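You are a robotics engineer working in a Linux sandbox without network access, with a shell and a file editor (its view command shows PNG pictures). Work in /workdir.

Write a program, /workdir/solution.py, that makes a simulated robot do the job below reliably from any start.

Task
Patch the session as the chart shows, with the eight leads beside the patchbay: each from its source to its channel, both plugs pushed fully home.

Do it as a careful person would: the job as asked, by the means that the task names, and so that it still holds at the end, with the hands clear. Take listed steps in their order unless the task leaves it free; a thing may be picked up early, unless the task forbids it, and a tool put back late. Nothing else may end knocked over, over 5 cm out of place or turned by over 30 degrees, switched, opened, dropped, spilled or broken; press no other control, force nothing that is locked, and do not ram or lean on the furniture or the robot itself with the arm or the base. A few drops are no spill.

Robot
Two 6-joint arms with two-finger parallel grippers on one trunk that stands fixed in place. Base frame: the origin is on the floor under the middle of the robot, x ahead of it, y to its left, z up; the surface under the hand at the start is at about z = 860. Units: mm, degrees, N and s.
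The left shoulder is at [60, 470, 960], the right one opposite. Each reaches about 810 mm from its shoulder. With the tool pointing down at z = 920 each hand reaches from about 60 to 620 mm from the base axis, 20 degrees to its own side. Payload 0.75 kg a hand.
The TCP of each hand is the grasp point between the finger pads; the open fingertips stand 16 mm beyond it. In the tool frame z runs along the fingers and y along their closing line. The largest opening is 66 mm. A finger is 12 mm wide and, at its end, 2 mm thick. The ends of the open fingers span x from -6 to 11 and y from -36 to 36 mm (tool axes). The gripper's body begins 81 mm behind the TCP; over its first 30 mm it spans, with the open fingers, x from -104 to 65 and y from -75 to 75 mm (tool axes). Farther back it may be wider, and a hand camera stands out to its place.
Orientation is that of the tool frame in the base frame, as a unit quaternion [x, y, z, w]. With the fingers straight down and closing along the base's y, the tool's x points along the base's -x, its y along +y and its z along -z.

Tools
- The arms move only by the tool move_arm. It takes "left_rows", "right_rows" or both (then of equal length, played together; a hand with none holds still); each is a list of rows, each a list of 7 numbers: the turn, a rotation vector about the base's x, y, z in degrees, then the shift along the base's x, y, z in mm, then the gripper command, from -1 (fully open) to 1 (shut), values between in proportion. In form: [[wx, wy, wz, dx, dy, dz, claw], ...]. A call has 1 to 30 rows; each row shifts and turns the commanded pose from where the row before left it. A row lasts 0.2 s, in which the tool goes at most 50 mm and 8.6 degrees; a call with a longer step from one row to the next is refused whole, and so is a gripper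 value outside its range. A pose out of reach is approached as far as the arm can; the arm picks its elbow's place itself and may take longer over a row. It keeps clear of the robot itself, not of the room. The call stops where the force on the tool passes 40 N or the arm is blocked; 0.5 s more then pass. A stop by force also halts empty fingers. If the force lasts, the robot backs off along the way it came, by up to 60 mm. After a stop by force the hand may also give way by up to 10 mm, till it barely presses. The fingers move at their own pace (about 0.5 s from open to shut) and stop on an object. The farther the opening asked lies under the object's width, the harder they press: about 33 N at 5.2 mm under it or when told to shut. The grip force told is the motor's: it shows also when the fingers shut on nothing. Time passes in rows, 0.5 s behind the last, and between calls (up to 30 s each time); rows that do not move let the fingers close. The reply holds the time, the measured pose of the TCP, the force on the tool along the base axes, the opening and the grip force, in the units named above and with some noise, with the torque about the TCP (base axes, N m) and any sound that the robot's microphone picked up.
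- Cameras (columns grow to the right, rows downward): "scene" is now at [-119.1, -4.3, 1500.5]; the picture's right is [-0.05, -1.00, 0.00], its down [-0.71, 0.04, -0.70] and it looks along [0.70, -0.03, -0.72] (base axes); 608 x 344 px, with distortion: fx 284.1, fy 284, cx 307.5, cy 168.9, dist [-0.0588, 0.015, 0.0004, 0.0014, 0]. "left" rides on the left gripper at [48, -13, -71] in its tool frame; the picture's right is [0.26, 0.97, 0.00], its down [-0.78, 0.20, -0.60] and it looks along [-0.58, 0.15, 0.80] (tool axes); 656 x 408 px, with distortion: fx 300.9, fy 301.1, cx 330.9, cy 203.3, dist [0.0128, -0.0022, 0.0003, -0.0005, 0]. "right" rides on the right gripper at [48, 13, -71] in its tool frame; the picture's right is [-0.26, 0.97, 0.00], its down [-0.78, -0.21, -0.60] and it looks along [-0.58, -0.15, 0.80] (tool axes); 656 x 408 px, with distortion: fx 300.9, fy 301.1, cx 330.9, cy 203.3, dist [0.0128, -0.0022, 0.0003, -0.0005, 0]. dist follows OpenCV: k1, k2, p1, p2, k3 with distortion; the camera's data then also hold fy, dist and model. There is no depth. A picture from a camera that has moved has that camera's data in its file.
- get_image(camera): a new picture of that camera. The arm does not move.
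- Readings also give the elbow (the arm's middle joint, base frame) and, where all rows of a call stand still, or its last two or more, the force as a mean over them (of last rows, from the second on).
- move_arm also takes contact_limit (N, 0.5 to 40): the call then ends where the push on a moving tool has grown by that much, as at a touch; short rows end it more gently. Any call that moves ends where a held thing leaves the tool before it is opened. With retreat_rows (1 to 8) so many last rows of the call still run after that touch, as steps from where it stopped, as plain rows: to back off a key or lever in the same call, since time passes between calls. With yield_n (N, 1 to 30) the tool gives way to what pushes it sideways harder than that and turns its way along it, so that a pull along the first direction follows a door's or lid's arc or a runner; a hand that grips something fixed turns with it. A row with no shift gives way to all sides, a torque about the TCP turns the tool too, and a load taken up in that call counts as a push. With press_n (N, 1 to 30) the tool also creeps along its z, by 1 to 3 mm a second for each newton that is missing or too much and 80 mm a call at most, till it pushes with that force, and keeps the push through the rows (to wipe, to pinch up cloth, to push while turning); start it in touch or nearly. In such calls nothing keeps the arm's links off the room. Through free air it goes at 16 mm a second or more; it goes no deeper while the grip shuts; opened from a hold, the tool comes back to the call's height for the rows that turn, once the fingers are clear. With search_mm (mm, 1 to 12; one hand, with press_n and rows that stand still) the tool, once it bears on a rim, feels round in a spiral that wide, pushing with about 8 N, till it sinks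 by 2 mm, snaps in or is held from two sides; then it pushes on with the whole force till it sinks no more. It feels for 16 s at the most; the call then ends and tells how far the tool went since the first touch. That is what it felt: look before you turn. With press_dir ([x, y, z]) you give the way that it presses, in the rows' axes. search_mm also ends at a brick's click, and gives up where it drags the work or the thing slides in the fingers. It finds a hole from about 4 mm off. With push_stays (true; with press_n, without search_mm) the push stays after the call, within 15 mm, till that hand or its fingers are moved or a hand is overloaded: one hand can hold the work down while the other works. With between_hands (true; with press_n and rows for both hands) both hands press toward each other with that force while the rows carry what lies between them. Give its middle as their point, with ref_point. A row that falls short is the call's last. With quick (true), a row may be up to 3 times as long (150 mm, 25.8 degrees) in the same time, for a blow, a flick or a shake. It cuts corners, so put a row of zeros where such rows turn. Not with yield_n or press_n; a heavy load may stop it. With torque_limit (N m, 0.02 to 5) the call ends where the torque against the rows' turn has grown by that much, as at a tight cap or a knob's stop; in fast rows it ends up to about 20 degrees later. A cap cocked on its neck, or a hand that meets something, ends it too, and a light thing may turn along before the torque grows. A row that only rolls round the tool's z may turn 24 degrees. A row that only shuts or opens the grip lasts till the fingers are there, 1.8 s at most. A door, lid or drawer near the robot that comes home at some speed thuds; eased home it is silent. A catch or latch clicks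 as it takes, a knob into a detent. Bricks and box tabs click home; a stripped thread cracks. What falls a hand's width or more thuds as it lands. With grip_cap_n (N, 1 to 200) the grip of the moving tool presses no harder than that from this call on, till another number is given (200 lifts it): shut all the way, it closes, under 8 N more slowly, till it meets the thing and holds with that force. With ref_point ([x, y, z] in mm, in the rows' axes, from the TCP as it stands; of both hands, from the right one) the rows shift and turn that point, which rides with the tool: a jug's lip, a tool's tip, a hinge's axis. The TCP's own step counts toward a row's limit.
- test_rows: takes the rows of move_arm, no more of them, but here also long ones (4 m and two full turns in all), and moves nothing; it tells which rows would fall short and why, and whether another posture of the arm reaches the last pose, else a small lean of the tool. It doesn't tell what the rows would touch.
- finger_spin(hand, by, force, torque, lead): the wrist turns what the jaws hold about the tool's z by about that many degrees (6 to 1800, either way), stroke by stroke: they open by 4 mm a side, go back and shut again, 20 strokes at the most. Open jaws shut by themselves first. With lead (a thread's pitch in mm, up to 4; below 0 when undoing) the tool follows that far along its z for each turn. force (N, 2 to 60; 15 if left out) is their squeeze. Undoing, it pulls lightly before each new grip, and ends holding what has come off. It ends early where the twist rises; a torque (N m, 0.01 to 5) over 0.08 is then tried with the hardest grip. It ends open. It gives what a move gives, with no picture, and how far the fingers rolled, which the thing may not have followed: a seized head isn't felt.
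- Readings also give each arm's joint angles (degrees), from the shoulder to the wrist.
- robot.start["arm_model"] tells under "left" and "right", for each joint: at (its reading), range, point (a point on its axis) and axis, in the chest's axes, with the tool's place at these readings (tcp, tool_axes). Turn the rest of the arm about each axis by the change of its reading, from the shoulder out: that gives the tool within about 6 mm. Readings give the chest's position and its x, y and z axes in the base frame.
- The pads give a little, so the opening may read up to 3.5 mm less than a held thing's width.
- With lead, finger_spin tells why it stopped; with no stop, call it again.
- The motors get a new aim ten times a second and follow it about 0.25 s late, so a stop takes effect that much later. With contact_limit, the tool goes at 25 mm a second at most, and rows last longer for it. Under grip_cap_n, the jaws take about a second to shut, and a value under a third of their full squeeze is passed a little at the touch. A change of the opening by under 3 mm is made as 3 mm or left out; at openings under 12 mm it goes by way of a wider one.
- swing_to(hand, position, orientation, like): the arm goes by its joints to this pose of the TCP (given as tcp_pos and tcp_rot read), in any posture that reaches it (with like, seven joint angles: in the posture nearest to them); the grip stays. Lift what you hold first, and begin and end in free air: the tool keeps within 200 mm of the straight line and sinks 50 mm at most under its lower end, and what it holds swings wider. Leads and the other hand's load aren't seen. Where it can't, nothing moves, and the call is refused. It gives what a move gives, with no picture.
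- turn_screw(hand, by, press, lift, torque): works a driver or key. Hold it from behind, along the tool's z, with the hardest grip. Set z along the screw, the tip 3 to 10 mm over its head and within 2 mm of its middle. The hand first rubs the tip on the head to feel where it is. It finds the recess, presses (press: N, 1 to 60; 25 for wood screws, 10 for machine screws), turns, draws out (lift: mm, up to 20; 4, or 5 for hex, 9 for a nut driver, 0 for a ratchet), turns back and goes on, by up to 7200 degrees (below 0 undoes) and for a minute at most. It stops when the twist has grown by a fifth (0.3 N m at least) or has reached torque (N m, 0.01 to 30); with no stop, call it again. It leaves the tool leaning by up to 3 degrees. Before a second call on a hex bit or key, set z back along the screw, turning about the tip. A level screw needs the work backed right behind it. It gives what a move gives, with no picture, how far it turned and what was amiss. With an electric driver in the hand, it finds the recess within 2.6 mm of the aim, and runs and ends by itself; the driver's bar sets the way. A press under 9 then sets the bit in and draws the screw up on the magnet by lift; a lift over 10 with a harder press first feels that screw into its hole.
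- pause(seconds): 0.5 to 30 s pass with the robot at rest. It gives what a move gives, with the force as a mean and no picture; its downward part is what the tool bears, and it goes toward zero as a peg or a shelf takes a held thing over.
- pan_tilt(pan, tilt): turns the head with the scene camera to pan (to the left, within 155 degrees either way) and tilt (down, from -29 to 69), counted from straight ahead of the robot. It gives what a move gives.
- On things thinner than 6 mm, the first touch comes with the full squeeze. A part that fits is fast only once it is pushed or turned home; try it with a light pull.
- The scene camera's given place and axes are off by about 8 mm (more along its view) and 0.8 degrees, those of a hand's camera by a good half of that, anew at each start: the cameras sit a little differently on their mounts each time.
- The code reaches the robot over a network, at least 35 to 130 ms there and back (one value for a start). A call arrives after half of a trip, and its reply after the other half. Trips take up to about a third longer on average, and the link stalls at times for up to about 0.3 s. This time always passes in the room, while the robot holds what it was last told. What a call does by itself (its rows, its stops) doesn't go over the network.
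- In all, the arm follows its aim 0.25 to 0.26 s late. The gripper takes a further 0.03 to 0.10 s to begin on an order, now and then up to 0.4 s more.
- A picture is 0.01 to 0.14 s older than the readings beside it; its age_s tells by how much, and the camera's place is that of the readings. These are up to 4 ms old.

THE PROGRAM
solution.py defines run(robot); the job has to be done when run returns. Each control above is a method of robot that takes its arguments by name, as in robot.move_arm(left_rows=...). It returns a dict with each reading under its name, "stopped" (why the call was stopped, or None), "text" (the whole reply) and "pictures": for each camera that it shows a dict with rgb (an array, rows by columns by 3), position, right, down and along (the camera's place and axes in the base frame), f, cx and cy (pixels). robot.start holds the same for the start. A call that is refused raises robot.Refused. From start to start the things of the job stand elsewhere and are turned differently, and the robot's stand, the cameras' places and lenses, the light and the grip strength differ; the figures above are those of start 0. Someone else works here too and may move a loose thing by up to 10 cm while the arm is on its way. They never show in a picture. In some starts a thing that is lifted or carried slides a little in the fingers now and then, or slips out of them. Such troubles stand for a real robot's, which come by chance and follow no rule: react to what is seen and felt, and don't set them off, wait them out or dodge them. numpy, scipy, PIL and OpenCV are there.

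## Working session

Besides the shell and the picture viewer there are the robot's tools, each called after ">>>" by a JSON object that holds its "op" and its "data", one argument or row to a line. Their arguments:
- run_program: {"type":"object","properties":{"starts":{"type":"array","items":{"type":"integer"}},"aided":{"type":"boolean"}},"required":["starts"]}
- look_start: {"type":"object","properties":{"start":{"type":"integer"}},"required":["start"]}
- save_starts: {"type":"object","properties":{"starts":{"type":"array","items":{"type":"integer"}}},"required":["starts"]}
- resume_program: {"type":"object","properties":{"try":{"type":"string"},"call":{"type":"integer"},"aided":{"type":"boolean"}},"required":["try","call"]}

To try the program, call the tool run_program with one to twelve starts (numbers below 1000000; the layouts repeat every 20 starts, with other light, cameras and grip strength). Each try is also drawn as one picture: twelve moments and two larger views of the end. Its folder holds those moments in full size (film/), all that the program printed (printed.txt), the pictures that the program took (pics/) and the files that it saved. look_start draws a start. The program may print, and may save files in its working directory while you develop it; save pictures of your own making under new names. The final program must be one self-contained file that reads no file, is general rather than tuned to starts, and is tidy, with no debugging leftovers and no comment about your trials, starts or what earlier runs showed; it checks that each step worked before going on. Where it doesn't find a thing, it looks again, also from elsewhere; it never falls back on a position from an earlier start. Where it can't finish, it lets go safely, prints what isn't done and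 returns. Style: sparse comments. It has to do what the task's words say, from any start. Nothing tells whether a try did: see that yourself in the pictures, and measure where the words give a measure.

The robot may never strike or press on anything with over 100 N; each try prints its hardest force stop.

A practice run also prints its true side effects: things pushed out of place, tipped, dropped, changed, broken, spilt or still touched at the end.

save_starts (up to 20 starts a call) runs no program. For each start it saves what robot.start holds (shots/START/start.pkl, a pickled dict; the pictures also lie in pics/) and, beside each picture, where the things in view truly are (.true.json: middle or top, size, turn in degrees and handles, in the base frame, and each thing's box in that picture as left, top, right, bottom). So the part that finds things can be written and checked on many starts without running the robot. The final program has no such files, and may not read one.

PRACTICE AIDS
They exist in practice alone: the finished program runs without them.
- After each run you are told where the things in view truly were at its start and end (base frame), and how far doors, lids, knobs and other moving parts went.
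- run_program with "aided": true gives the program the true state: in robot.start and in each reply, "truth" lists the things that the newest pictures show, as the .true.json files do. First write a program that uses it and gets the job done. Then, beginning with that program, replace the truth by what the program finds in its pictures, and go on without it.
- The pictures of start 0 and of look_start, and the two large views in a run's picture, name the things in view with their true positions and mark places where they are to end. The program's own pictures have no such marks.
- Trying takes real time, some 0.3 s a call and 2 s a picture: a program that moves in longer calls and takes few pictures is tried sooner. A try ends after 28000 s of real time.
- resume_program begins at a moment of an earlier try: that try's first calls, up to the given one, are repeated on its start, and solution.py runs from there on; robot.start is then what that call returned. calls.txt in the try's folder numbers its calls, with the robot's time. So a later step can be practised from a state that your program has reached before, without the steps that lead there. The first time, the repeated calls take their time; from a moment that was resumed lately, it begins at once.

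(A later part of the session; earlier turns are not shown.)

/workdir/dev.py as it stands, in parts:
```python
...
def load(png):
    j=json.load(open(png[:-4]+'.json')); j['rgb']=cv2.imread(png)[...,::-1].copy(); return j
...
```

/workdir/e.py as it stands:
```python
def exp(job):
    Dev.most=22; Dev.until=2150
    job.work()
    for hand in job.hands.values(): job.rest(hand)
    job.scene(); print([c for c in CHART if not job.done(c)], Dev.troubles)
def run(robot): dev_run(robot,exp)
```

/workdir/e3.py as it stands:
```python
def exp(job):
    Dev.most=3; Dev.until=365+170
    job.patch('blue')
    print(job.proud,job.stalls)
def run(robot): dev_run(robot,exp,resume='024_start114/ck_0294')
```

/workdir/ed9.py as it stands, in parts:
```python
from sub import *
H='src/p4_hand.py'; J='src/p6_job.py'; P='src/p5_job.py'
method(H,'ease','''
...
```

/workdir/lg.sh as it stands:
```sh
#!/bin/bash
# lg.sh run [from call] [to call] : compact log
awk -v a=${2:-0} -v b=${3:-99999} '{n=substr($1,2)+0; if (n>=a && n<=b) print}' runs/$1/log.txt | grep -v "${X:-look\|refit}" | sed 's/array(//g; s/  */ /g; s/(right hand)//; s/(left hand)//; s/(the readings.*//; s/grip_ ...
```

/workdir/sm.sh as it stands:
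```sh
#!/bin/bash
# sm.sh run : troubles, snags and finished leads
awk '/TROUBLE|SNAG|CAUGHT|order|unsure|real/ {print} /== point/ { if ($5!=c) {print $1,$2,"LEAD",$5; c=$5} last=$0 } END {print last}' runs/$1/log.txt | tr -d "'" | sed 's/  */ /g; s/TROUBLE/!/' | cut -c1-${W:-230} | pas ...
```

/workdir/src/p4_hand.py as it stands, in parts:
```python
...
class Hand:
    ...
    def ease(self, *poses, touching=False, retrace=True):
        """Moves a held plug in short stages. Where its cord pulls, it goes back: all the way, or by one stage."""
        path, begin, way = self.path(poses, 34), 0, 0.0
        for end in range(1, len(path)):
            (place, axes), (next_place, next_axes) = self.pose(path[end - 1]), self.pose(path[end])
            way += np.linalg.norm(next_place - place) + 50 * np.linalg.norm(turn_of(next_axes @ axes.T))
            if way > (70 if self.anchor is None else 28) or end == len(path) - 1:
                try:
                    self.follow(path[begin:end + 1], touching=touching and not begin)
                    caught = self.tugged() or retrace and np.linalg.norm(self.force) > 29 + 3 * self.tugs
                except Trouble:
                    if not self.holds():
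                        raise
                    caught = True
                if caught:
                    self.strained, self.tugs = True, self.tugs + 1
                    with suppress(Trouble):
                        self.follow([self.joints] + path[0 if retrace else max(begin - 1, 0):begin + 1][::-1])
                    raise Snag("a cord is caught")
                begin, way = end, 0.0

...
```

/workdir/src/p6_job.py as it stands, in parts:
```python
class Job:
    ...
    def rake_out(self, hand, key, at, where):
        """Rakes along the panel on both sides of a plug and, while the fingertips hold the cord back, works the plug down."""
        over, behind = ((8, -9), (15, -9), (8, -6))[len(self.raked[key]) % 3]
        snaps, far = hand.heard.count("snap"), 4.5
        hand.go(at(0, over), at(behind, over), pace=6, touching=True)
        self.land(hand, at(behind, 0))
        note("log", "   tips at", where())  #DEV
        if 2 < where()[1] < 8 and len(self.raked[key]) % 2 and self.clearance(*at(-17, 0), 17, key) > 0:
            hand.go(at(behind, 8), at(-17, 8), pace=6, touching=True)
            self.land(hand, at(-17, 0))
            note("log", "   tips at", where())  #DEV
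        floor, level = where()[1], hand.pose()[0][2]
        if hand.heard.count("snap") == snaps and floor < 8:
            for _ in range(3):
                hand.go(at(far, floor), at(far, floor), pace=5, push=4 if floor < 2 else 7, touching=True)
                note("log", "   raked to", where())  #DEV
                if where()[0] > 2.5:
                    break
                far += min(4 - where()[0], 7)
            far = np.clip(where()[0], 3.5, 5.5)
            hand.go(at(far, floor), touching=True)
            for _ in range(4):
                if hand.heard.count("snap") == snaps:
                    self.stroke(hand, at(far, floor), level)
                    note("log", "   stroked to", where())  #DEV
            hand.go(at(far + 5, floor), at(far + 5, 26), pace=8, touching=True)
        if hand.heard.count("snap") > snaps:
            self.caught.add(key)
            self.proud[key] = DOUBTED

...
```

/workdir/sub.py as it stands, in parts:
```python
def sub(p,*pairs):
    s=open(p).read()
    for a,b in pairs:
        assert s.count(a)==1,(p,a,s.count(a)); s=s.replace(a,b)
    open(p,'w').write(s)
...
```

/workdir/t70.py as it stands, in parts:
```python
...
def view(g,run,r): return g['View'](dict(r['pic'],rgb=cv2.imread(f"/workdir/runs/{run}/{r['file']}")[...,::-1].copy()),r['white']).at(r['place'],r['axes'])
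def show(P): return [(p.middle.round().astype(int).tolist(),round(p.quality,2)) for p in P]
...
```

```bash
cd /workdir; python3 - <<'E'
from sub import *
sub('src/p4_hand.py',('max(begin - 1, 0):begin + 1][::-1])','max(begin - 1, 0):begin + 1][::-1], touching=True)'))
E
python3 mk.py e3.py; cat t70.py; cat mock.py | head -60; nproc
```

```text
import sys,pickle,numpy as np,cv2
def lib(d):
    g={'note':lambda *a:None}; exec(''.join(open(f'/workdir/{d}/{f}').read() for f in ['p0_head.py','p1_bay.py','p2_kin.py','p3_see.py']),g); return g
O,N=lib('src_027'),lib('src')
def views(run,kind='look'): return {int(r['file'][3:7]):r for r in pickle.load(open(f'/workdir/runs/{run}/recs.pkl','rb')) if r['kind']==kind}
def view(g,run,r): return g['View'](dict(r['pic'],rgb=cv2.imread(f"/workdir/runs/{run}/{r['file']}")[...,::-1].copy()),r['white']).at(r['place'],r['axes'])
def show(P): return [(p.middle.round().astype(int).tolist(),round(p.quality,2)) for p in P]
if __name__=='__main__':
    run,colour=sys.argv[1:3]; R=views(run); ims=[]
    for n in [n for n in R if int(sys.argv[3])<=n<=int(sys.argv[4])]:
        out=[]
        for g in (O,N)[int(len(sys.argv)>5):]:
            v=view(g,run,R[n]); out.append(show(g['loose_plugs'](v,colour,np.r_[R[n]['pose'][0][:2],-43],230))[:3])
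        print(n,R[n]['pose'][0].round().astype(int),*out)
        L=N['likeness'](v,colour); ims.append(np.hstack([v.rgb[...,::-1],np.dstack([L*255]*3).astype(np.uint8)]))
    cv2.imwrite('/workdir/v/a.png',cv2.resize(np.vstack([np.hstack(ims[0:2]),np.hstack(ims[3:5])]),None,fx=.5,fy=.5,interpolation=cv2.INTER_AREA))
import sys, pickle, glob, time, traceback
exec(''.join(open(f).read() for f in sorted(glob.glob('/workdir/src/p*.py'))))
np.set_printoptions(precision=1, suppress=True, linewidth=220)
bays=pickle.load(open('/workdir/bays.pkl','rb'))
VERB=False
class W: pass
def note(kind,*a):
    if kind=='log' and (VERB or a[0]=='TROUBLE') and a[0]!='   refit': print('   ',round(W.clock),*[round(x,2) if isinstance(x,float) else x for x in a])
    if kind=='log' and a[0]=='pivot': W.dips.append((a[2],*a[4][:2].round().astype(int).tolist()))
    if kind=='log' and a[0]=='grasp': W.ang=round(a[4][0])
    if kind=='path':
        h,path=a; c=[W.job.clearance(*h.pose(q),min(h.gap,30)) for q in path]
        if min(c)<-3: print('    tight',round(W.clock),traceback.extract_stack()[-3].name,np.array(c).round(),h.pose(path[int(np.argmin(c))])[0])
class Mock:
    class Refused(Exception): pass
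    def __init__(s,k,rng,slip):
        s.start=pickle.load(open(f'/workdir/shots/{k}/start.pkl','rb')); s.rng=rng; s.slip=slip
        s.o,s.yaw=bays[k][:2]; s.F=about_z(s.yaw); s.st=dict(s.start); s.hold={'left':None,'right':None}
        s.plugs={}
        for side,cols in ((1,('red','orange','yellow','purple')),(-1,('blue','white','green','pink'))):
            for i,c in enumerate(cols):
                x=rng.uniform(-60,55); ax=about_z(rng.uniform(-18,18))@-EX
                s.plugs[c]=[[np.array([x,side*(208+75*i+36*j),-43.]),ax,None] for j in (0,1)]
    def reply(s,**kw): return {**s.st,'stopped':None,'heard':'',**kw}
    def get_image(s,camera): return s.reply(pictures=s.start['pictures'])
    def move_arm(s,grip_cap_n=None,contact_limit=None,**kw):
        (k,rows),=kw.items(); n=k[:-5]; h=W.job.hands[1 if n=='left' else -1]; heard=''; stopped=None
        assert 1<=len(rows)<=30
        W.clock+=.5+.2*len(rows); W.calls+=1
        for r in rows: assert np.linalg.norm(r[:3])<=8.6 and np.linalg.norm(r[3:6])<=50 and abs(r[6])<=1
        if np.any(np.array(rows)[:,:6]): q=s.path[-1]
        else: q=h.joints
        p,A,_=h.chain.forward(q); s.st[n+'_tcp_pos']=p; s.st[n+'_tcp_rot']=Rotation.from_matrix(A).as_quat(); s.st[n+'_joint angles']=np.degrees(np.insert(q,2,0))
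        p,A=h.pose(q); gap=(1-rows[-1][6])*33
        if gap<5 and not s.hold[n]:
            for c in s.plugs:
                for pl in s.plugs[c]:
                    if np.linalg.norm(A.T@(pl[0]-p)-PAD)<12 or pl[2] and np.linalg.norm(A.T@(pl[0]-p)-BEYOND)<8: s.hold[n]=[c,pl,A.T@(pl[0]-p)*[1,0,1],unit(A.T@pl[1]*[1,0,1])]
        H=s.hold[n]
        if H:
            c,pl=H[:2]
            if grip_cap_n==10:
                o=max(np.degrees(np.arcsin(np.clip(0,0,1))),0); H[3]=gripped(s.rng.normal(29,5)).axis
            was=pl[0][2]; pl[0],pl[1]=p+A@H[2],A@H[3]; tip=pl[0]+pl[1]*TIP
            pl[2]=next((key for key in JACKS if np.linalg.norm((tip-jack(*key))[:2])<3 and tip[2]<-3),None)
            if pl[2] and tip[2]<-26: heard='snap'; pl[0]=jack(*pl[2])+UP*(COLLAR-1)
            other=[x for x in s.plugs[c] if x is not pl][0]; d=(other[0]-pl[0])*[1,1,0]
            if not other[2] and np.linalg.norm(d)>215:
                other[0]=pl[0]+unit(d)*215; other[0][2]=7+floor_at(other[0]); other[1]=unit(d)
                if 160<abs(other[0][1])<183 and abs(other[0][0])<80: other[0][1:]=np.sign(other[0][1])*183,-43
            if other[2] and np.linalg.norm(other[0]-pl[0])>265: print('    taut',round(W.clock),c,other[2],pl[0])
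            lost=not pl[2] and len(rows)>5 and s.rng.random()<s.slip
            if gap>15 or lost:
                s.hold[n]=None
                if lost: stopped='slip'
                if not pl[2]: pl[0]=np.r_[pl[0][:2],7+floor_at(pl[0])]; pl[1]=about_z(s.rng.uniform(0,360))@EX
            else: gap=12
        s.st[n+'_finger_gap']=gap
        return s.reply(heard=heard,stopped=stopped)
_path=Hand.path
2
```

```bash
cd /workdir; cat > t72.py <<'E'
import sys,time; from t70 import *
cv2.setNumThreads(1)
rng=np.random.default_rng(1); T=[0,0]
for run in ['027_start113','027_start108','027_start102','027_start101','024_start117','024_start105','023_start100','023_start112']:
    recs=pickle.load(open(f'runs/{run}/recs.pkl','rb')); out=[]
    S=[r for r in recs if r['kind']=='standing']
    pick=[r for c in ('white','pink','yellow','orange','red','purple') for r in [r for r in S if r['colour']==c][1:6:2]]
    for r in pick:
        P=[]
        for i,g in enumerate((O,N)):
            v=view(g,run,r); t=time.process_time(); P.append(g['standing_plug'](v,r['colour'],g['jack'](*r['key']))); T[i]+=time.process_time()-t
        out.append((r['colour'][:2],round(P[0].quality,2),round(P[1].quality,2),round(P[1].middle[2]-P[0].middle[2],1)))
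    print(run,'standing',[o for o in out if abs(o[1]-o[2])>0.04 or abs(o[3])>0.6],len(out),flush=True)
    L=[r for r in recs if r['kind']=='look'][2:8]; 
    for r in L:
        if abs(r['pose'][0][1])<200: continue
        res=[]
        for c in ('white','pink','yellow','orange'):
            a,b=[[p for p in show(g['loose_plugs'](view(g,run,r),c,np.r_[r['pose'][0][:2],-43],230)) if p[1]>0.33] for g in (O,N)]
            if len(a)!=len(b) or any(abs(x[1]-y[1])>0.05 for x,y in zip(a,b)): print('   ',r['file'],c,a,'->',b,flush=True)
print(T)
E
(python3 t72.py > v/t72.txt 2>&1 &) ; echo
```

```text
(no output)
```

>>> {"op": "resume_program", "data": {
  "try": "024_start114",
  "call": 294
}}

```text
start 114: the program ran to its end; ended at 437 s after 71 calls; force stops 1, the hardest at 40 N; side effects: none; picture: runs/028_start114/film.png
truly, at the start (base frame, mm): red patch lead middle [392.0, 298.0, 882.0]; red patch plug middle [289.0, 309.0, 866.0], turned 93.0 degrees; red patch plug middle [291.0, 273.0, 866.0], turned 93.0 degrees; blue patch lead middle [465.0, -161.0, 863.0]; blue patch plug middle [358.0, -156.0, 866.0], turned 97.0 degrees; blue patch plug middle [362.0, -192.0, 867.0], turned 98.0 degrees; yellow patch lead middle [389.0, 438.0, 863.0]; yellow patch plug middle [284.0, 462.0, 866.0], turned 87.0 degrees; yellow patch plug middle [282.0, 426.0, 866.0], turned 87.0 degrees; green patch lead middle [398.0, -325.0, 863.0]; green patch plug middle [291.0, -305.0, 866.0], turned 89.0 degrees; green patch plug middle [291.0, -341.0, 866.0], turned 89.0 degrees; orange patch lead middle [421.0, 376.0, 863.0]; orange patch plug middle [314.0, 388.0, 866.0], turned 93.0 degrees; orange patch plug middle [316.0, 352.0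, 866.0], turned 93.0 degrees; white patch lead middle [351.0, -222.0, 863.0]
truly, at the end (base frame, mm): red patch lead middle [392.0, 298.0, 882.0]; red patch plug middle [289.0, 309.0, 866.0], turned 93.0 degrees; red patch plug middle [291.0, 273.0, 866.0], turned 93.0 degrees; blue patch lead middle [279.0, 172.0, 934.0]; blue patch plug middle [317.0, 154.0, 916.0], turned 120.0 degrees; blue patch plug middle [257.0, 192.0, 916.0], turned -35.0 degrees; yellow patch lead middle [389.0, 438.0, 863.0]; yellow patch plug middle [284.0, 462.0, 866.0], turned 87.0 degrees; yellow patch plug middle [282.0, 426.0, 866.0], turned 87.0 degrees; green patch lead middle [398.0, -325.0, 863.0]; green patch plug middle [291.0, -305.0, 866.0], turned 89.0 degrees; green patch plug middle [291.0, -341.0, 866.0], turned 89.0 degrees; orange patch lead middle [421.0, 376.0, 863.0]; orange patch plug middle [314.0, 388.0, 866.0], turned 93.0 degrees; orange patch plug middle [316.0, 352.0, 866.0], turned 93.0 degrees; white patch lead middle [351.0, -223.0, 863.0]
{('channel', 6): np.float64(12.082830568405296), ('channel', 3): np.float64(10.24923511641935), ('channel', 1): 0, ('source', 2): 0} {('source', 1): 0, ('source', 2): 0, ('source', 3): 0, ('source', 4): 0, ('source', 5): 0, ('source', 6): 0, ('source', 7): 0, ('source', 8): 0, ('channel', 1): np.int64(1), ('channel', 2): 0, ('channel', 3): 0, ('channel', 4): 0, ('channel', 5): 0, ('channel', 6): 0, ('channel', 7): 0, ('channel', 8): 0}
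```

```bash
cd /workdir; cat v/t72.txt; X="look\|refit\|tight" W=130 ./lg.sh 028_start114 294 400 | grep -v " mv .*gap 6[56]"
```

```text
027_start113 standing [('pi', 0.15, 0.19, np.float64(-0.1)), ('pi', 0.04, 0.14, np.float64(-0.1))] 17
    im/0021_r.png pink [([80, -482, -43], 0.49)] -> [([80, -482, -43], 0.49), ([92, -448, -43], 0.47)]
    im/0021_r.png yellow [([170, -559, 15], 0.34)] -> []
027_start108 standing [] 18
027_start102 standing [] 18
027_start101 standing [] 14
    im/0023_r.png pink [([-18, -510, -40], 0.34)] -> []
024_start117 standing [] 18
024_start105 standing [] 18
023_start100 standing [] 18
023_start112 standing [] 18
[23.97163513400009, 27.17709495199993]
[298 371] under 300 0.67 [0 1 1 1 1 1 1 0 3 3 3 3 4 3 0 1 1 1 1 1 7 5 2 1]
[298 371] raking 0.1 300 -60.0 bearing 120.0 tilt 7.97
[299 374] mv l 8 [ 249.1 207.2 1001.6] F [-0.3 -2.2 3.6] gap 28.1 0.1 
[301 375] mv l 4 [258.7 198.1 955. ] F [-3.7 6.9 -1. ] gap 28.1 0.5 
[302 376] mv l 1 [261.6 189.9 943.3] F [-4.5 8.8 -1.8] gap 28.1 0.1 
[304 378] mv l 1 [262.3 189.8 943.2] F [-5.7 7.8 0. ] gap 11.9 33.1 
[305 378] mv l 1 [262.3 189.8 943.3] F [-4.4 9.1 -1.3] gap 11.9 32.7 
[305 378] risen -2.41 0.83
[306 379] mv l 1 [262.3 189.8 943.3] F [-5.1 8.7 -4.9] gap 11.9 33.1 
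[306 379] risen -2.41 0.83
[307 380] mv l 1 [262.3 189.8 943.4] F [-4.8 7.2 -8.2] gap 11.9 33.1 
[307 380] risen -2.32 0.83
[308 381] mv l 1 [262.3 189.7 943.6] F [-5.2 9. -9.6] gap 11.9 32.8 
[308 381] risen -2.13 0.83
[309 382] mv l 1 [262.3 189.4 944.4] F [ -4.8 8.9 -12. ] gap 11.9 33.3 
[309 382] risen -1.34 0.83
[310 382] mv l 1 [262.3 189.4 944.6] F [ -3.3 5.6 -12.2] gap 11.9 33.3 
[310 382] risen -1.14 0.83
[311 383] mv l 1 [262.3 189.2 945.3] F [ -2.6 5.2 -15.2] gap 11.9 33.1 
[311 383] risen -0.43 0.83
[312 384] mv l 1 [262.2 189.2 946.9] F [ -4.3 6. -14.5] gap 11.9 32.7 
[312 384] risen 1.16 0.83
[313 385] mv l 1 [262.4 188.9 947. ] F [-5.9 11.2 3. ] gap 11.9 32.7 
[314 386] mv l 1 [262.4 187.5 945.2] F [-4.2 6.9 -1.4] gap 17.0 0.0 
[315 387] mv l 3 [258.3 194.9 941.6] F [ 5.3 -8.7 0.8] gap 17.0 0.0 
[316 388] mv l 3 [258.4 195.4 929.3] F [ 1.6 -2.6 8.7] gap 17.0 0.2 
[317 389] mv l 1 [258.6 195.4 929. ] F [-1. 1.7 15.6] gap 17.0 0.6 
[318 389] tips at [-7.2 3.2]
[319 390] mv l 3 [254. 202.7 935.8] F [ 5.4 -8.9 0.7] gap 17.0 0.1 
[320 392] mv l 2 [254.1 202.4 929.8] F [ 1.1 -0.7 8.4] gap 16.7 0.0 
[321 392] mv l 1 [254.1 202.5 928.6] F [ 0.1 0.1 16. ] gap 17.0 0.2 
[322 392] tips at [-15.3 2.7]
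[323 394] mv l 5 [260. 193.9 928.3] F [-12.4 18.1 14.7] gap 16.7 0.1 
[323 394] raked to [-4.1 2.3]
[324 396] mv l 5 [261.6 192.7 928.5] F [-17.8 26.5 19.7] gap 17.0 0.1 
[324 396] raked to [-2.3 2.3]
[325 398] mv l 6 [268.8 182.1 928.4] F [-8.5 17.7 16.5] gap 17.0 0.5 
[325 398] raked to [10.4 2.4]
[326 398] mv l 1 [267.5 183.7 930. ] F [ 5.9 -9.2 2.5] gap 17.0 0.5 
[327 399] mv l 1 [266.5 185.3 930.4] F [ 4.7 -4.5 -2.8] gap 17.0 1.1 
[327 399] risen -0.31 0.85
[328 400] mv l 1 [265.8 186.1 930.6] F [ 2. -2.8 -3.9] gap 17.0 0.5 
[328 400] risen -0.13 0.85
[329 401] mv l 1 [265.4 186.6 930.9] F [ 2.2 -3.4 -4.7] gap 17.0 1.0 
[329 401] risen 0.17 0.85
[330 402] mv l 1 [264.9 186.3 931. ] F [ 1.8 -3.9 -0.8] gap 13.0 30.1 
[331 403] mv l 2 [265.1 186.2 928.8] F [-3.7 7.1 33.4] gap 12.7 30.4 
[333 404] mv l 1 [264.8 186.1 929.1] F [ 4.7 -5.3 3.4] gap 12.7 29.6 
[334 406] mv l 1 [265.5 186.5 929.9] F [ 2.8 -2.9 2.4] gap 17.3 1.3 
[334 406] stroked to [4.8 4.1]
[335 406] mv l 1 [265.3 186.8 930.1] F [ 1.2 -1.5 -1.4] gap 17.3 2.3 
[335 406] risen -0.62 0.83
[336 407] mv l 1 [264.9 187.4 930.5] F [-0.9 2.6 -3. ] gap 17.3 2.1 
[336 407] risen -0.23 0.83
[337 408] mv l 1 [264.5 188.3 930.6] F [-0.4 3.5 -4. ] gap 17.3 1.9 
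[337 408] risen -0.16 0.83
[338 409] mv l 1 [264.8 187.8 932.5] F [-3.2 5.1 -4.4] gap 17.3 0.9 
[338 409] risen 1.75 0.83
[339 410] mv l 1 [264.9 187.2 932.9] F [-0.7 1. -2.4] gap 13.5 33.1 
[340 411] mv l 2 [265.3 186.7 928.9] F [-3.8 7. 33. ] gap 13.2 33.5 snap 
[342 412] mv l 1 [265.1 186.6 929.4] F [-0.5 -2. 0.2] gap 13.2 33.2 
[343 413] mv l 1 [266.3 186.1 930.5] F [ 4.4 -3.9 -1.4] gap 16.2 4.1 
[343 413] stroked to [5.4 4.7]
[344 415] mv l 4 [268.2 182. 944.3] F [ 1.7 0.3 -13.6] gap 16.2 3.8 
[345 416] mv l 1 [268.9 179.4 951.1] F [-0.6 1. -6.2] gap 24.0 0.0 
[346 417] mv l 5 [ 274.5 166.4 1062.8] F [-5.4 9.3 -5.1] gap 24.0 0.1 
[349 420] mv l 3 [244.1 217.2 996. ] F [ 5.3 -5.3 2.4] gap 27.8 0.1 
[350 420] standing blue (C, 1) [ 0.3 -0.3 1.8] [-1.6 -0.1] q 0.36 None
[350 420] height (C, 1) 2.97 2.97
[351 422] mv l 3 [252.6 198.9 968.8] F [-0.3 3. 1.5] gap 27.8 0.0 
[352 423] mv l 1 [258.8 193.2 966.9] F [-2.9 0.9 2.4] gap 27.8 0.0 
[353 424] mv l 1 [258.7 192.6 967.2] F [-2.1 0.3 2.6] gap 6.5 33.2 
[353 424] closed at [ 0.6 -1.6 5.2] gap 6.5
[354 426] mv l 6 [259.4 192. 963.8] F [-1.2 -0.8 20.9] gap 6.2 33.1 
[355 426] standing blue (C, 1) [-0.8 -0.2 -0.3] [ 3.5 -0.9] q 0.26 None
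[355 426] height (C, 1) 0.13 0
[355 426] pushed [ 0.8 -1.2 3.4] 16 21 False 0 [0. 0.]
[356 428] mv l 5 [259.5 192. 963.5] F [-1.8 -1.1 25.8] gap 6.2 33.0 
[357 428] standing blue (C, 1) [-0.5 -0.3 -0.7] [3.4 0.8] q 0.25 None
[357 428] height (C, 1) -0.03 0
[357 428] pushed [ 0.8 -1.3 3. ] 23 26 False 0 [0. 0.]
[358 430] mv l 5 [259.6 191.9 961.4] F [ 0.4 -3.2 28.4] gap 6.2 33.0 
[359 430] standing blue (C, 1) [ 0. -0.9 -2.2] [2. 1.9] q 0.21 None
[359 430] height (C, 1) -0.85 0
[359 430] pushed [ 0.8 -1.4 1. ] 30 28 False 0 [0. 0.]
[360 432] mv l 5 [259.3 192.1 961.2] F [ 7.5 -9. 34.5] gap 6.2 32.7 
[361 432] standing blue (C, 1) [-0.5 -0.3 -1.4] [3.8 0.6] q 0.24 None
[361 432] height (C, 1) -0.69 0
[361 432] pushed [ 0.6 -1.3 0.7] 35 34 False 0 [0. 0.]
[362 433] mv l 1 [258.5 192.8 961.2] F [ 1.3 -8.4 -5.2] gap 6.2 33.1 
[363 434] mv l 1 [260. 193.2 964.2] F [ 3.5 -5.3 0.7] gap 24.3 0.1 
[364 434] standing blue (C, 1) [0.9 1.4 4.6] [-1.2 -2.4] q 0.1 None
[365 436] mv l 5 [ 241.4 223.4 1056.2] F [-1.5 -0.8 -4.7] gap 24.3 0.0 
[365 436] == point blue {s2: bl0, c1: bl0}
[365 436] real 1218.09
```

```bash
cd /workdir; python3 - <<'E'
from sub import *
sub('src/p6_job.py',('push=4 if floor < 2 else 7,','push=4,'))
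sub('e.py',('Dev.until=2150','Dev.until=1850'))
E
timeout 100 python3 mock.py 0 | tail -8; python3 mk.py e.py; rm -rf src_029; cp -r src src_029
```

```text
0 OK 8 clock 1220 calls 730 cpu 27 [(1, 25, -168), (1, 0, -168), (1, 25, 168), (6, -63, 57), (1, 25, 168), (1, -63, -19), (1, 25, 168), (1, 25, 169), (1, 25, 168), (1, 25, 168), (1, -30, 168), (1, 25, -168), (1, 25, -168), (1, 25, -168), (1, 25, -168), (1, 25, -168), (1, 0, -168)]
```

>>> {"op": "run_program", "data": {
  "starts": [103,106,109,115]
}}

```text
start 103: the program ran to its end; ended at 1473 s after 1348 calls; force stops 1, the hardest at 40 N; side effects: none; picture: runs/029_start103/film.png
truly, at the start (base frame, mm): red patch lead middle [512.0, 271.0, 891.0]; red patch plug middle [415.0, 288.0, 866.0], turned 90.0 degrees; red patch plug middle [415.0, 252.0, 866.0], turned 90.0 degrees; blue patch lead middle [507.0, -180.0, 863.0]; blue patch plug middle [401.0, -162.0, 866.0], turned 90.0 degrees; blue patch plug middle [401.0, -198.0, 866.0], turned 90.0 degrees; yellow patch lead middle [501.0, 447.0, 863.0]; yellow patch plug middle [394.0, 462.0, 866.0], turned 92.0 degrees; yellow patch plug middle [395.0, 426.0, 866.0], turned 92.0 degrees; green patch lead middle [507.0, -324.0, 864.0]; green patch plug middle [401.0, -306.0, 866.0], turned 90.0 degrees; green patch plug middle [401.0, -342.0, 866.0], turned 90.0 degrees; orange patch lead middle [552.0, 363.0, 863.0]; orange patch plug middle [446.0, 383.0, 866.0], turned 89.0 degrees; orange patch plug middle [445.0, 347.0, 866.0], turned 89.0 degrees; white patch lead middle [507.0, -252.0, 863.0]
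truly, at the end (base frame, mm): red patch lead middle [421.0, 100.0, 944.0]; red patch plug middle [372.0, 101.0, 916.0], turned -63.0 degrees; red patch plug middle [435.0, 174.0, 916.0], turned 11.0 degrees; blue patch lead middle [365.0, 150.0, 940.0]; blue patch plug middle [434.0, 136.0, 916.0], turned 138.0 degrees; blue patch plug middle [375.0, 177.0, 916.0], turned 116.0 degrees; yellow patch lead middle [398.0, 44.0, 960.0]; yellow patch plug middle [432.0, 98.0, 916.0], turned 21.0 degrees; yellow patch plug middle [369.0, 25.0, 916.0], turned 178.0 degrees; green patch lead middle [393.0, 87.0, 959.0]; green patch plug middle [374.0, 139.0, 916.0], turned -51.0 degrees; green patch plug middle [430.0, 60.0, 919.0], turned 105.0 degrees; orange patch lead middle [393.0, 14.0, 943.0]; orange patch plug middle [429.0, 22.0, 916.0], turned -4.0 degrees; orange patch plug middle [365.0, -51.0, 916.0], turned 147.0 degrees; white patch lead middle [387.0, 45.0, 947.0]
[] 4

start 106: the program ran to its end; ended at 1514 s after 1335 calls; force stops 7, the hardest at 46 N; side effects: none; picture: runs/029_start106/film.png
truly, at the start (base frame, mm): red patch lead middle [429.0, 148.0, 863.0]; red patch plug middle [333.0, 169.0, 866.0], turned 88.0 degrees; red patch plug middle [332.0, 133.0, 866.0], turned 88.0 degrees; blue patch lead middle [417.0, -292.0, 863.0]; blue patch plug middle [309.0, -304.0, 866.0], turned 113.0 degrees; blue patch plug middle [323.0, -337.0, 866.0], turned 113.0 degrees; yellow patch lead middle [462.0, 291.0, 863.0]; yellow patch plug middle [356.0, 312.0, 866.0], turned 89.0 degrees; yellow patch plug middle [355.0, 276.0, 866.0], turned 89.0 degrees; green patch lead middle [572.0, -476.0, 863.0]; green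 patch plug middle [468.0, -446.0, 866.0], turned 84.0 degrees; green patch plug middle [464.0, -482.0, 866.0], turned 84.0 degrees; orange patch lead middle [457.0, 222.0, 863.0]; orange patch plug middle [351.0, 240.0, 866.0], turned 90.0 degrees; orange patch plug middle [351.0, 204.0, 866.0], turned 90.0 degrees; white patch lead middle [450.0, -414.0, 863.0]
truly, at the end (base frame, mm): red patch lead middle [341.0, -20.0, 933.0]; red patch plug middle [325.0, -29.0, 916.0], turned -39.0 degrees; red patch plug middle [385.0, 48.0, 916.0], turned -12.0 degrees; blue patch lead middle [353.0, 40.0, 938.0]; blue patch plug middle [385.0, 10.0, 916.0], turned 50.0 degrees; blue patch plug middle [325.0, 47.0, 916.0], turned 52.0 degrees; yellow patch lead middle [383.0, -76.0, 977.0]; yellow patch plug middle [385.0, -28.0, 916.0], turned -23.0 degrees; yellow patch plug middle [326.0, -105.0, 916.0], turned 146.0 degrees; green patch lead middle [351.0, -70.0, 974.0]; green patch plug middle [325.0, 9.0, 916.0], turned 144.0 degrees; green patch plug middle [386.0, -66.0, 916.0], turned 42.0 degrees; orange patch lead middle [359.0, -158.0, 934.0]; orange patch plug middle [386.0, -104.0, 916.0], turned -10.0 degrees; orange patch plug middle [327.0, -181.0, 916.0], turned 111.0 degrees; white patch lead middle [345.0, -83.0, 959.0]
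[] 3

start 109: the program ran to its end; ended at 1489 s after 1301 calls; force stops 1, the hardest at 40 N; side effects: none; picture: runs/029_start109/film.png
truly, at the start (base frame, mm): red patch lead middle [520.0, 155.0, 893.0]; red patch plug middle [424.0, 160.0, 866.0], turned 94.0 degrees; red patch plug middle [427.0, 124.0, 866.0], turned 94.0 degrees; blue patch lead middle [480.0, -328.0, 863.0]; blue patch plug middle [374.0, -313.0, 866.0], turned 91.0 degrees; blue patch plug middle [375.0, -349.0, 866.0], turned 91.0 degrees; yellow patch lead middle [507.0, 294.0, 863.0]; yellow patch plug middle [401.0, 312.0, 866.0], turned 90.0 degrees; yellow patch plug middle [401.0, 276.0, 866.0], turned 90.0 degrees; green patch lead middle [497.0, -469.0, 863.0]; green patch plug middle [390.0, -456.0, 866.0], turned 93.0 degrees; green patch plug middle [391.0, -492.0, 866.0], turned 93.0 degrees; orange patch lead middle [523.0, 216.0, 863.0]; orange patch plug middle [418.0, 238.0, 866.0], turned 88.0 degrees; orange patch plug middle [416.0, 202.0, 866.0], turned 88.0 degrees; white patch lead middle [507.0, -402.0, 863.0]
truly, at the end (base frame, mm): red patch lead middle [381.0, -40.0, 939.0]; red patch plug middle [365.0, -43.0, 916.0], turned -92.0 degrees; red patch plug middle [440.0, 19.0, 916.0], turned -15.0 degrees; blue patch lead middle [402.0, 12.0, 945.0]; blue patch plug middle [432.0, -19.0, 916.0], turned 35.0 degrees; blue patch plug middle [381.0, 31.0, 916.0], turned 67.0 degrees; yellow patch lead middle [406.0, -110.0, 961.0]; yellow patch plug middle [424.0, -56.0, 916.0], turned -37.0 degrees; yellow patch plug middle [349.0, -117.0, 916.0], turned 83.0 degrees; green patch lead middle [380.0, -87.0, 967.0];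 green patch plug middle [373.0, -6.0, 916.0], turned 174.0 degrees; green patch plug middle [416.0, -93.0, 916.0], turned 38.0 degrees; orange patch lead middle [348.0, -155.0, 940.0]; orange patch plug middle [408.0, -130.0, 916.0], turned -75.0 degrees; orange patch plug middle [333.0, -192.0, 916.0], turned 98.0 degrees; white patch lead middle [376.0, -100.0, 958.0]
^^^^^^^^^^^^^^^
  File "solution.py", line 2015, in exp
    job.work()
    ~~~~~~~~^^
  File "solution.py", line 1900, in work
    self.patch_all(order)
    ~~~~~~~~~~~~~~^^^^^^^
  File "solution.py", line 1908, in patch_all
    self.patch(colour)
    ~~~~~~~~~~^^^^^^^^
  File "solution.py", line 1868, in patch
    note("log", "TROUBLE", trouble)  #DEV
    ~~~~^^^^^^^^^^^^^^^^^^^^^^^^^^^
  File "solution.py", line 1957, in note
    if Dev.troubles>=Dev.most: raise RuntimeError('enough troubles')
                               ^^^^^^^^^^^^^^^^^^^^^^^^^^^^^^^^^^^^^
RuntimeError: enough troubles

start 115: the program ran to its end; ended at 1222 s after 1025 calls; force stops 0; side effects: none; picture: runs/029_start115/film.png
truly, at the start (base frame, mm): red patch lead middle [415.0, 185.0, 892.0]; red patch plug middle [322.0, 216.0, 866.0], turned 84.0 degrees; red patch plug middle [318.0, 181.0, 866.0], turned 84.0 degrees; blue patch lead middle [401.0, -279.0, 863.0]; blue patch plug middle [295.0, -262.0, 866.0], turned 91.0 degrees; blue patch plug middle [295.0, -298.0, 866.0], turned 90.0 degrees; yellow patch lead middle [407.0, 344.0, 863.0]; yellow patch plug middle [301.0, 362.0, 866.0], turned 90.0 degrees; yellow patch plug middle [301.0, 326.0, 866.0], turned 90.0 degrees; green patch lead middle [508.0, -385.0, 863.0]; green patch plug middle [401.0, -404.0, 866.0], turned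 110.0 degrees; green patch plug middle [414.0, -438.0, 866.0], turned 110.0 degrees; orange patch lead middle [407.0, 272.0, 863.0]; orange patch plug middle [301.0, 290.0, 866.0], turned 90.0 degrees; orange patch plug middle [301.0, 254.0, 866.0], turned 90.0 degrees; white patch lead middle [390.0, -379.0, 863.0]
truly, at the end (base frame, mm): red patch lead middle [337.0, 29.0, 946.0]; red patch plug middle [295.0, 18.0, 916.0], turned -121.0 degrees; red patch plug middle [355.0, 94.0, 916.0], turned -14.0 degrees; blue patch lead middle [309.0, 67.0, 941.0]; blue patch plug middle [355.0, 55.0, 916.0], turned 71.0 degrees; blue patch plug middle [295.0, 94.0, 916.0], turned 55.0 degrees; yellow patch lead middle [321.0, -36.0, 942.0]; yellow patch plug middle [355.0, 18.0, 916.0], turned -22.0 degrees; yellow patch plug middle [295.0, -58.0, 916.0], turned 105.0 degrees; green patch lead middle [321.0, -21.0, 976.0]; green patch plug middle [295.0, 56.0, 916.0], turned -133.0 degrees; green patch plug middle [355.0, -20.0, 916.0], turned 50.0 degrees; orange patch lead middle [334.0, -85.0, 948.0]; orange patch plug middle [295.0, -135.0, 916.0], turned 35.0 degrees; orange patch plug middle [355.0, -59.0, 916.0], turned 141.0 degrees; white patch lead middle [329.0, -63.0, 965.0]
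truly, parts that move: tech bench fourth bay top drawer slides from 0 (shut) to 408 (open) mm: 0 at the start, 0 to 0 on the way, 0 at the end
[] 0
```

```bash
cd /workdir; for s in 103 106 109 115; do echo "== $s"; ./sm.sh 029_start$s; done
```

```text
== 103
[21 39] order (blue, red, white, green, orange, pink, purple, yellow) {1: s1s2s3s4s5s6s7c1c2c3c4c5c6c7c8, -1: s5s6s7s8c4c5c6c7c8} [21 39] LEAD start [32 58] LEAD blue [221 246] LEAD red [309 343] LEAD white [416 457] LEAD green [639 688] LEAD orange [742 796] LEAD pink [834 900] LEAD purple [889 946] ! the plug doesnt enter [981 1052] ! a cord is caught [997 1072] ! a plug cant be gripped where it lies [1016 1102] ! the arm was stopped [1159 1252] LEAD yellow [1279 1398] unsure {(source, 5), (source, 2), (source, 1), (source, 7), (source, 4), (source, 3), (source, 6)} [1288 1409] LEAD blue [1294 1416] LEAD red [1300 1421] LEAD white [1316 1436] LEAD green [1322 1442] LEAD orange [1328 1446] LEAD purple [1334 1451] LEAD yellow [1344 1468] unsure {(source, 5), (source, 2), (source, 1), (source, 7), (source, 4), (source, 3), (source, 6)} [1348 1472] real 6535.39 [1334 1451] == point yellow {c1: bl0, s2: bl0, s1: re0, c3: re0, s6: wh0, c4: wh0, c2: gr0, s4: gr0, s5: or0, c7: or0, s8: pi0, c6: pi0, c8: pu0, s7: pu0, s3: ye0, c5: ye0}
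== 106
[21 39] order (red, orange, yellow, purple, blue, white, green, pink) {1: s1s2s3s4c1c2c3c4c5, -1: s1s2s3s4s5s6s7s8c1c2c3c4c5c6c7c8} [21 39] LEAD start [29 53] LEAD red [127 165] LEAD orange [363 419] LEAD yellow [455 525] LEAD purple [698 785] LEAD blue [893 998] ! the plug doesnt go home [928 1035] ! the plug doesnt go home [969 1080] ! the plug doesnt go home [1052 1173] LEAD white [1144 1285] LEAD green [1237 1393] LEAD pink [1331 1509] unsure {(channel, 8), (channel, 4), (source, 4), (source, 2), (source, 5), (source, 8)} [1335 1514] real 6529.71 [1320 1490] == point pink {s1: re0, c3: re0, c7: or0, s5: or0, s3: ye0, c5: ye0, s7: pu0, c8: pu0, c1: bl0, s2: bl0, s6: wh0, c4: wh0, s4: gr0, c2: gr0, s8: pi0, c6: pi0}
== 109
[21 40] order (red, orange, yellow, purple, blue, white, green, pink) {1: s1s2s3c1c2c3c4, -1: s2s3s4s5s6s7s8c1c2c3c4c5c6c7c8} [21 40] LEAD start [29 55] LEAD red [195 230] LEAD orange [376 417] LEAD yellow [462 518] ! the fingers have caught a cord with the plug [523 576] LEAD purple [619 678] ! the plug sits askew in the fingers [765 819] LEAD blue [914 979] LEAD white [1007 1087] LEAD green [1105 1196] LEAD pink [1181 1293] ! the patchbay has moved [1234 1402] ! a plug doesnt come out [1237 1407] ! no plug of the lead can be gripped [1240 1410] ! no plug of the lead can be gripped [1243 1413] ! no plug of the lead can be gripped [1246 1416] ! no plug of the lead can be gripped [1249 1419] ! no plug of the lead can be gripped [1252 1422] ! no plug of the lead can be gripped [1255 1425] ! no plug of the lead can be gripped [1258 1428] ! no plug of the lead can be gripped [1271 1452] unsure {(source, 4), (source, 3), (source, 6), (source, 2), (source, 5), (channel, 8), (channel, 4)} [1274 1459] ! no plug of the lead can be gripped [1277 1463] !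 no plug of the lead can be gripped [1280 1466] ! no plug of the lead can be gripped [1283 1469] ! no plug of the lead can be gripped [1286 1472] ! no plug of the lead can be gripped [1289 1476] ! no plug of the lead can be gripped [1292 1479] ! no plug of the lead can be gripped [1295 1483] ! no plug of the lead can be gripped [1298 1486] ! no plug of the lead can be gripped [1301 1489] ! no plug of the lead can be gripped  self.patch_all(order)  note("log", "!", trouble) #DEV [1301 1489] real 6096.39 [1299 1486] == point pink {s1: re0, c3: re0, c7: or0, s5: or0, s3: ye0, c5: ye0, s7: pu0, c8: pu0, c1: bl0, s2: bl0, s6: wh0, c4: wh0, s4: gr0, c2: gr0, s8: pi0}
== 115
[21 40] order (red, orange, yellow, purple, blue, white, green, pink) {1: s1s2s3s4s5s6c1c2c3c4c5c6, -1: s1s2s3s4s5s6s7s8c1c2c3c4c5c6c7c8} [21 40] LEAD start [29 54] LEAD red [133 179] LEAD orange [274 337] LEAD yellow [367 446] LEAD purple [550 658] LEAD blue [705 835] LEAD white [796 946] LEAD green [906 1071] LEAD pink [1004 1190] unsure {(source, 3), (source, 6), (source, 2), (source, 5), (source, 8), (channel, 6), (source, 4), (source, 7)} [1010 1197] LEAD white [1021 1216] unsure {(source, 3), (source, 6), (source, 2), (source, 5), (source, 8), (channel, 6), (source, 4), (source, 7)} [1025 1222] real 5142.81 [1010 1197] == point white {s1: re0, c3: re0, s5: or0, c7: or0, s3: ye0, c5: ye0, s7: pu0, c8: pu0, c1: bl0, s2: bl0, s6: wh0, c4: wh0, s4: gr0, c2: gr0, s8: pi0, c6: pi0}
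```

```bash
cd /workdir; grep -n "green ('source', 4)\|height ('source', 4)" runs/029_start103/log.txt | sed 's/  */ /g' | cut -c1-140; X="look\|refit\|tight\|risen" W=130 ./lg.sh 029_start103 1300 1335 | grep -v " mv .*gap 6[56]"
```

```text
880:[556 596] standing green ('source', 4) [ 1.2 0.9 16.2] [-1. -1.8] q 0.1 None
889:[562 602] standing green ('source', 4) [ 0.6 -0.4 10.3] [-0.3 -0.3] q 0.07 None
894:[564 604] standing green ('source', 4) [0.2 0.1 2.1] [-1. 0.7] q 0.1 None
899:[566 606] standing green ('source', 4) [0.3 0.4 3.6] [-0.1 -1. ] q 0.08 None
904:[569 608] standing green ('source', 4) [ 1.6 -0.1 2.5] [-2.1 0.3] q 0.35 None
905:[569 608] height ('source', 4) 4.68 4.68
954:[600 648] standing green ('source', 4) [0.4 0.1 6.2] [-0.4 -0.5] q 0.38 None
955:[600 648] height ('source', 4) 7.4 7.4
963:[605 654] standing green ('source', 4) [ 1.6 0.2 -0.1] [-1.8 -0.8] q 0.15 None
968:[607 656] standing green ('source', 4) [ 1.1 0.3 -1.7] [-2.9 0. ] q 0.11 None
973:[609 657] standing green ('source', 4) [ 1.1 0.6 -2.2] [-3.1 -0.6] q 0.14 None
978:[611 659] standing green ('source', 4) [ 0.2 0.7 -0.5] [ 0.3 -1.8] q 0.17 None
983:[614 662] standing green ('source', 4) [ 0.7 -0.1 -0.7] [ 0.2 -1. ] q 0.35 None
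984:[614 662] height ('source', 4) 0.76 0
1981:[1271 1384] standing green ('source', 4) [ 0.4 0.6 41.6] [-0.4 -0.6] q 0.0 None
2000:[1273 1387] standing green ('source', 4) [-0. -0.1 22.1] [-0. -1.1] q 0.04 None
2018:[1277 1395] standing green ('source', 4) [-0. 0.1 2.6] [0.1 1.4] q 0.11 None
2070:[1305 1425] standing green ('source', 4) [0.5 0.4 2.8] [-0.7 -0.4] q 0.12 None
2078:[1310 1430] standing green ('source', 4) [0.6 0.2 1.7] [-0.2 -1.2] q 0.13 None
2083:[1312 1432] standing green ('source', 4) [1.1 0.3 0.1] [-2.6 -0.5] q 0.16 None
2088:[1315 1434] standing green ('source', 4) [0.3 0.4 1.7] [0.7 0.4] q 0.3 None
2124:[1336 1453] standing green ('source', 4) [-0.4 -0.3 42.2] [0.2 0.2] q 0.0 None
2140:[1338 1457] standing green ('source', 4) [ 0.7 -0. -0.9] [-2.4 -0.5] q 0.1 None
2155:[1342 1464] standing green ('source', 4) [-1. -0.3 3.7] [3.2 0.2] q 0.15 None
[1300 1421] mv l 4 [ 385.7 -15.6 1057.9] F [-8.8 18.4 -6.9] gap 27.8 0.0 
[1300 1421] == point white {c1: bl0, s2: bl0, s1: re0, c3: re0, s6: wh0, c4: wh0, c2: gr0, s4: gr0, s5: or0, c7: or0, s8: pi0, c6:
[1301 1421] bay [411. 23.1 910. ] -2.0 0.5 0.47
[1304 1425] mv l 3 [402. 61. 998.5] F [ 9.5 -13.7 1.5] gap 27.8 0.1 
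[1305 1425] standing green (S, 4) [0.5 0.4 2.8] [-0.7 -0.4] q 0.12 None
[1306 1426] mv l 3 [424.8 58.7 985.2] F [ 0.3 -1.6 5.4] gap 27.5 0.1 
[1307 1427] mv l 2 [428.9 60.4 970.3] F [-0.2 -2.5 5.3] gap 27.5 0.0 
[1308 1428] mv l 1 [429.4 60.4 969.9] F [-1.9 1. 3.1] gap 6.4 32.4 
[1308 1428] closed at [-0.7 0.1 4.3] gap 6.4
[1309 1430] mv l 5 [430.1 59.7 968.5] F [ 3.1 -7.7 22.3] gap 6.4 33.3 
[1310 1430] standing green (S, 4) [0.6 0.2 1.7] [-0.2 -1.2] q 0.13 None
[1310 1430] pushed [-0.7 -0.3 4.5] 16 22 False 0 [0. 0.]
[1311 1432] mv l 5 [430.1 59.6 966.7] F [ 6.3 -10.8 31. ] gap 6.4 33.7 
[1312 1432] standing green (S, 4) [1.1 0.3 0.1] [-2.6 -0.5] q 0.16 None
[1312 1432] pushed [-0.7 -0.5 2.7] 23 31 False 0 [0. 0.]
[1313 1433] mv l 2 [429.5 60.3 966.9] F [ 1.5 -2.3 -1.9] gap 6.1 33.0 
[1314 1434] mv l 1 [428.9 61.3 966.6] F [-1.4 1.1 -1.7] gap 23.8 0.0 
[1315 1434] standing green (S, 4) [0.3 0.4 1.7] [0.7 0.4] q 0.3 None
[1316 1436] mv l 5 [ 394.5 56.7 1055.9] F [-6.4 12.6 -6. ] gap 24.1 0.1 
[1316 1436] == point green {c1: bl0, s2: bl0, s1: re0, c3: re0, s6: wh0, c4: wh0, c2: gr0, s4: gr0, s5: or0, c7: or0, s8: pi0, c6:
[1317 1436] bay [410.9 23.2 910. ] -2.0 0.48 0.45
[1320 1440] mv l 3 [404. 33.8 994.9] F [ 9.9 -14.1 1.8] gap 28.1 0.1 
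[1321 1440] standing orange (S, 5) [ 0.6 -0.2 -1.2] [-1. -0.5] q 0.42 None
[1321 1440] height (S, 5) 0.22 0
[1322 1442] mv l 4 [ 385.3 36.4 1056.5] F [-3.8 6.5 -5.7] gap 28.1 0.0 
[1322 1442] == point orange {c1: bl0, s2: bl0, s1: re0, c3: re0, s6: wh0, c4: wh0, c2: gr0, s4: gr0, s5: or0, c7: or0, s8: pi0, c6
[1323 1442] bay [410.9 23.1 910. ] -2.0 0.48 0.46
[1326 1444] mv l 2 [404.2 -38.8 992.7] F [ 11.8 -19.6 0.9] gap 28.1 0.0 
[1327 1444] standing purple (S, 7) [ 0.4 -0.1 -0.4] [-0.8 -0.5] q 0.45 None
[1327 1444] height (S, 7) 0.76 0
[1328 1446] mv l 4 [ 383.8 -26.3 1064.4] F [-7.6 13.4 -7.2] gap 28.1 0.1 
[1328 1446] == point purple {c1: bl0, s2: bl0, s1: re0, c3: re0, s6: wh0, c4: wh0, c2: gr0, s4: gr0, s5: or0, c7: or0, s8: pi0, c6
[1329 1446] bay [410.9 23.3 910. ] -2.0 0.49 0.46
[1332 1450] mv l 3 [404.7 110.4 995.5] F [ 7.8 -10.6 0.9] gap 28.1 0.0 
[1333 1450] standing yellow (S, 3) [ 0.3 -0.4 -0.6] [-0.4 -0.6] q 0.4 None
[1333 1450] height (S, 3) 0.52 0
[1334 1451] mv l 4 [ 389.7 118.2 1057.3] F [-0.7 -0.4 -5.8] gap 28.1 0.1 
[1334 1451] == point yellow {c1: bl0, s2: bl0, s1: re0, c3: re0, s6: wh0, c4: wh0, c2: gr0, s4: gr0, s5: or0, c7: or0, s8: pi0, c6
```

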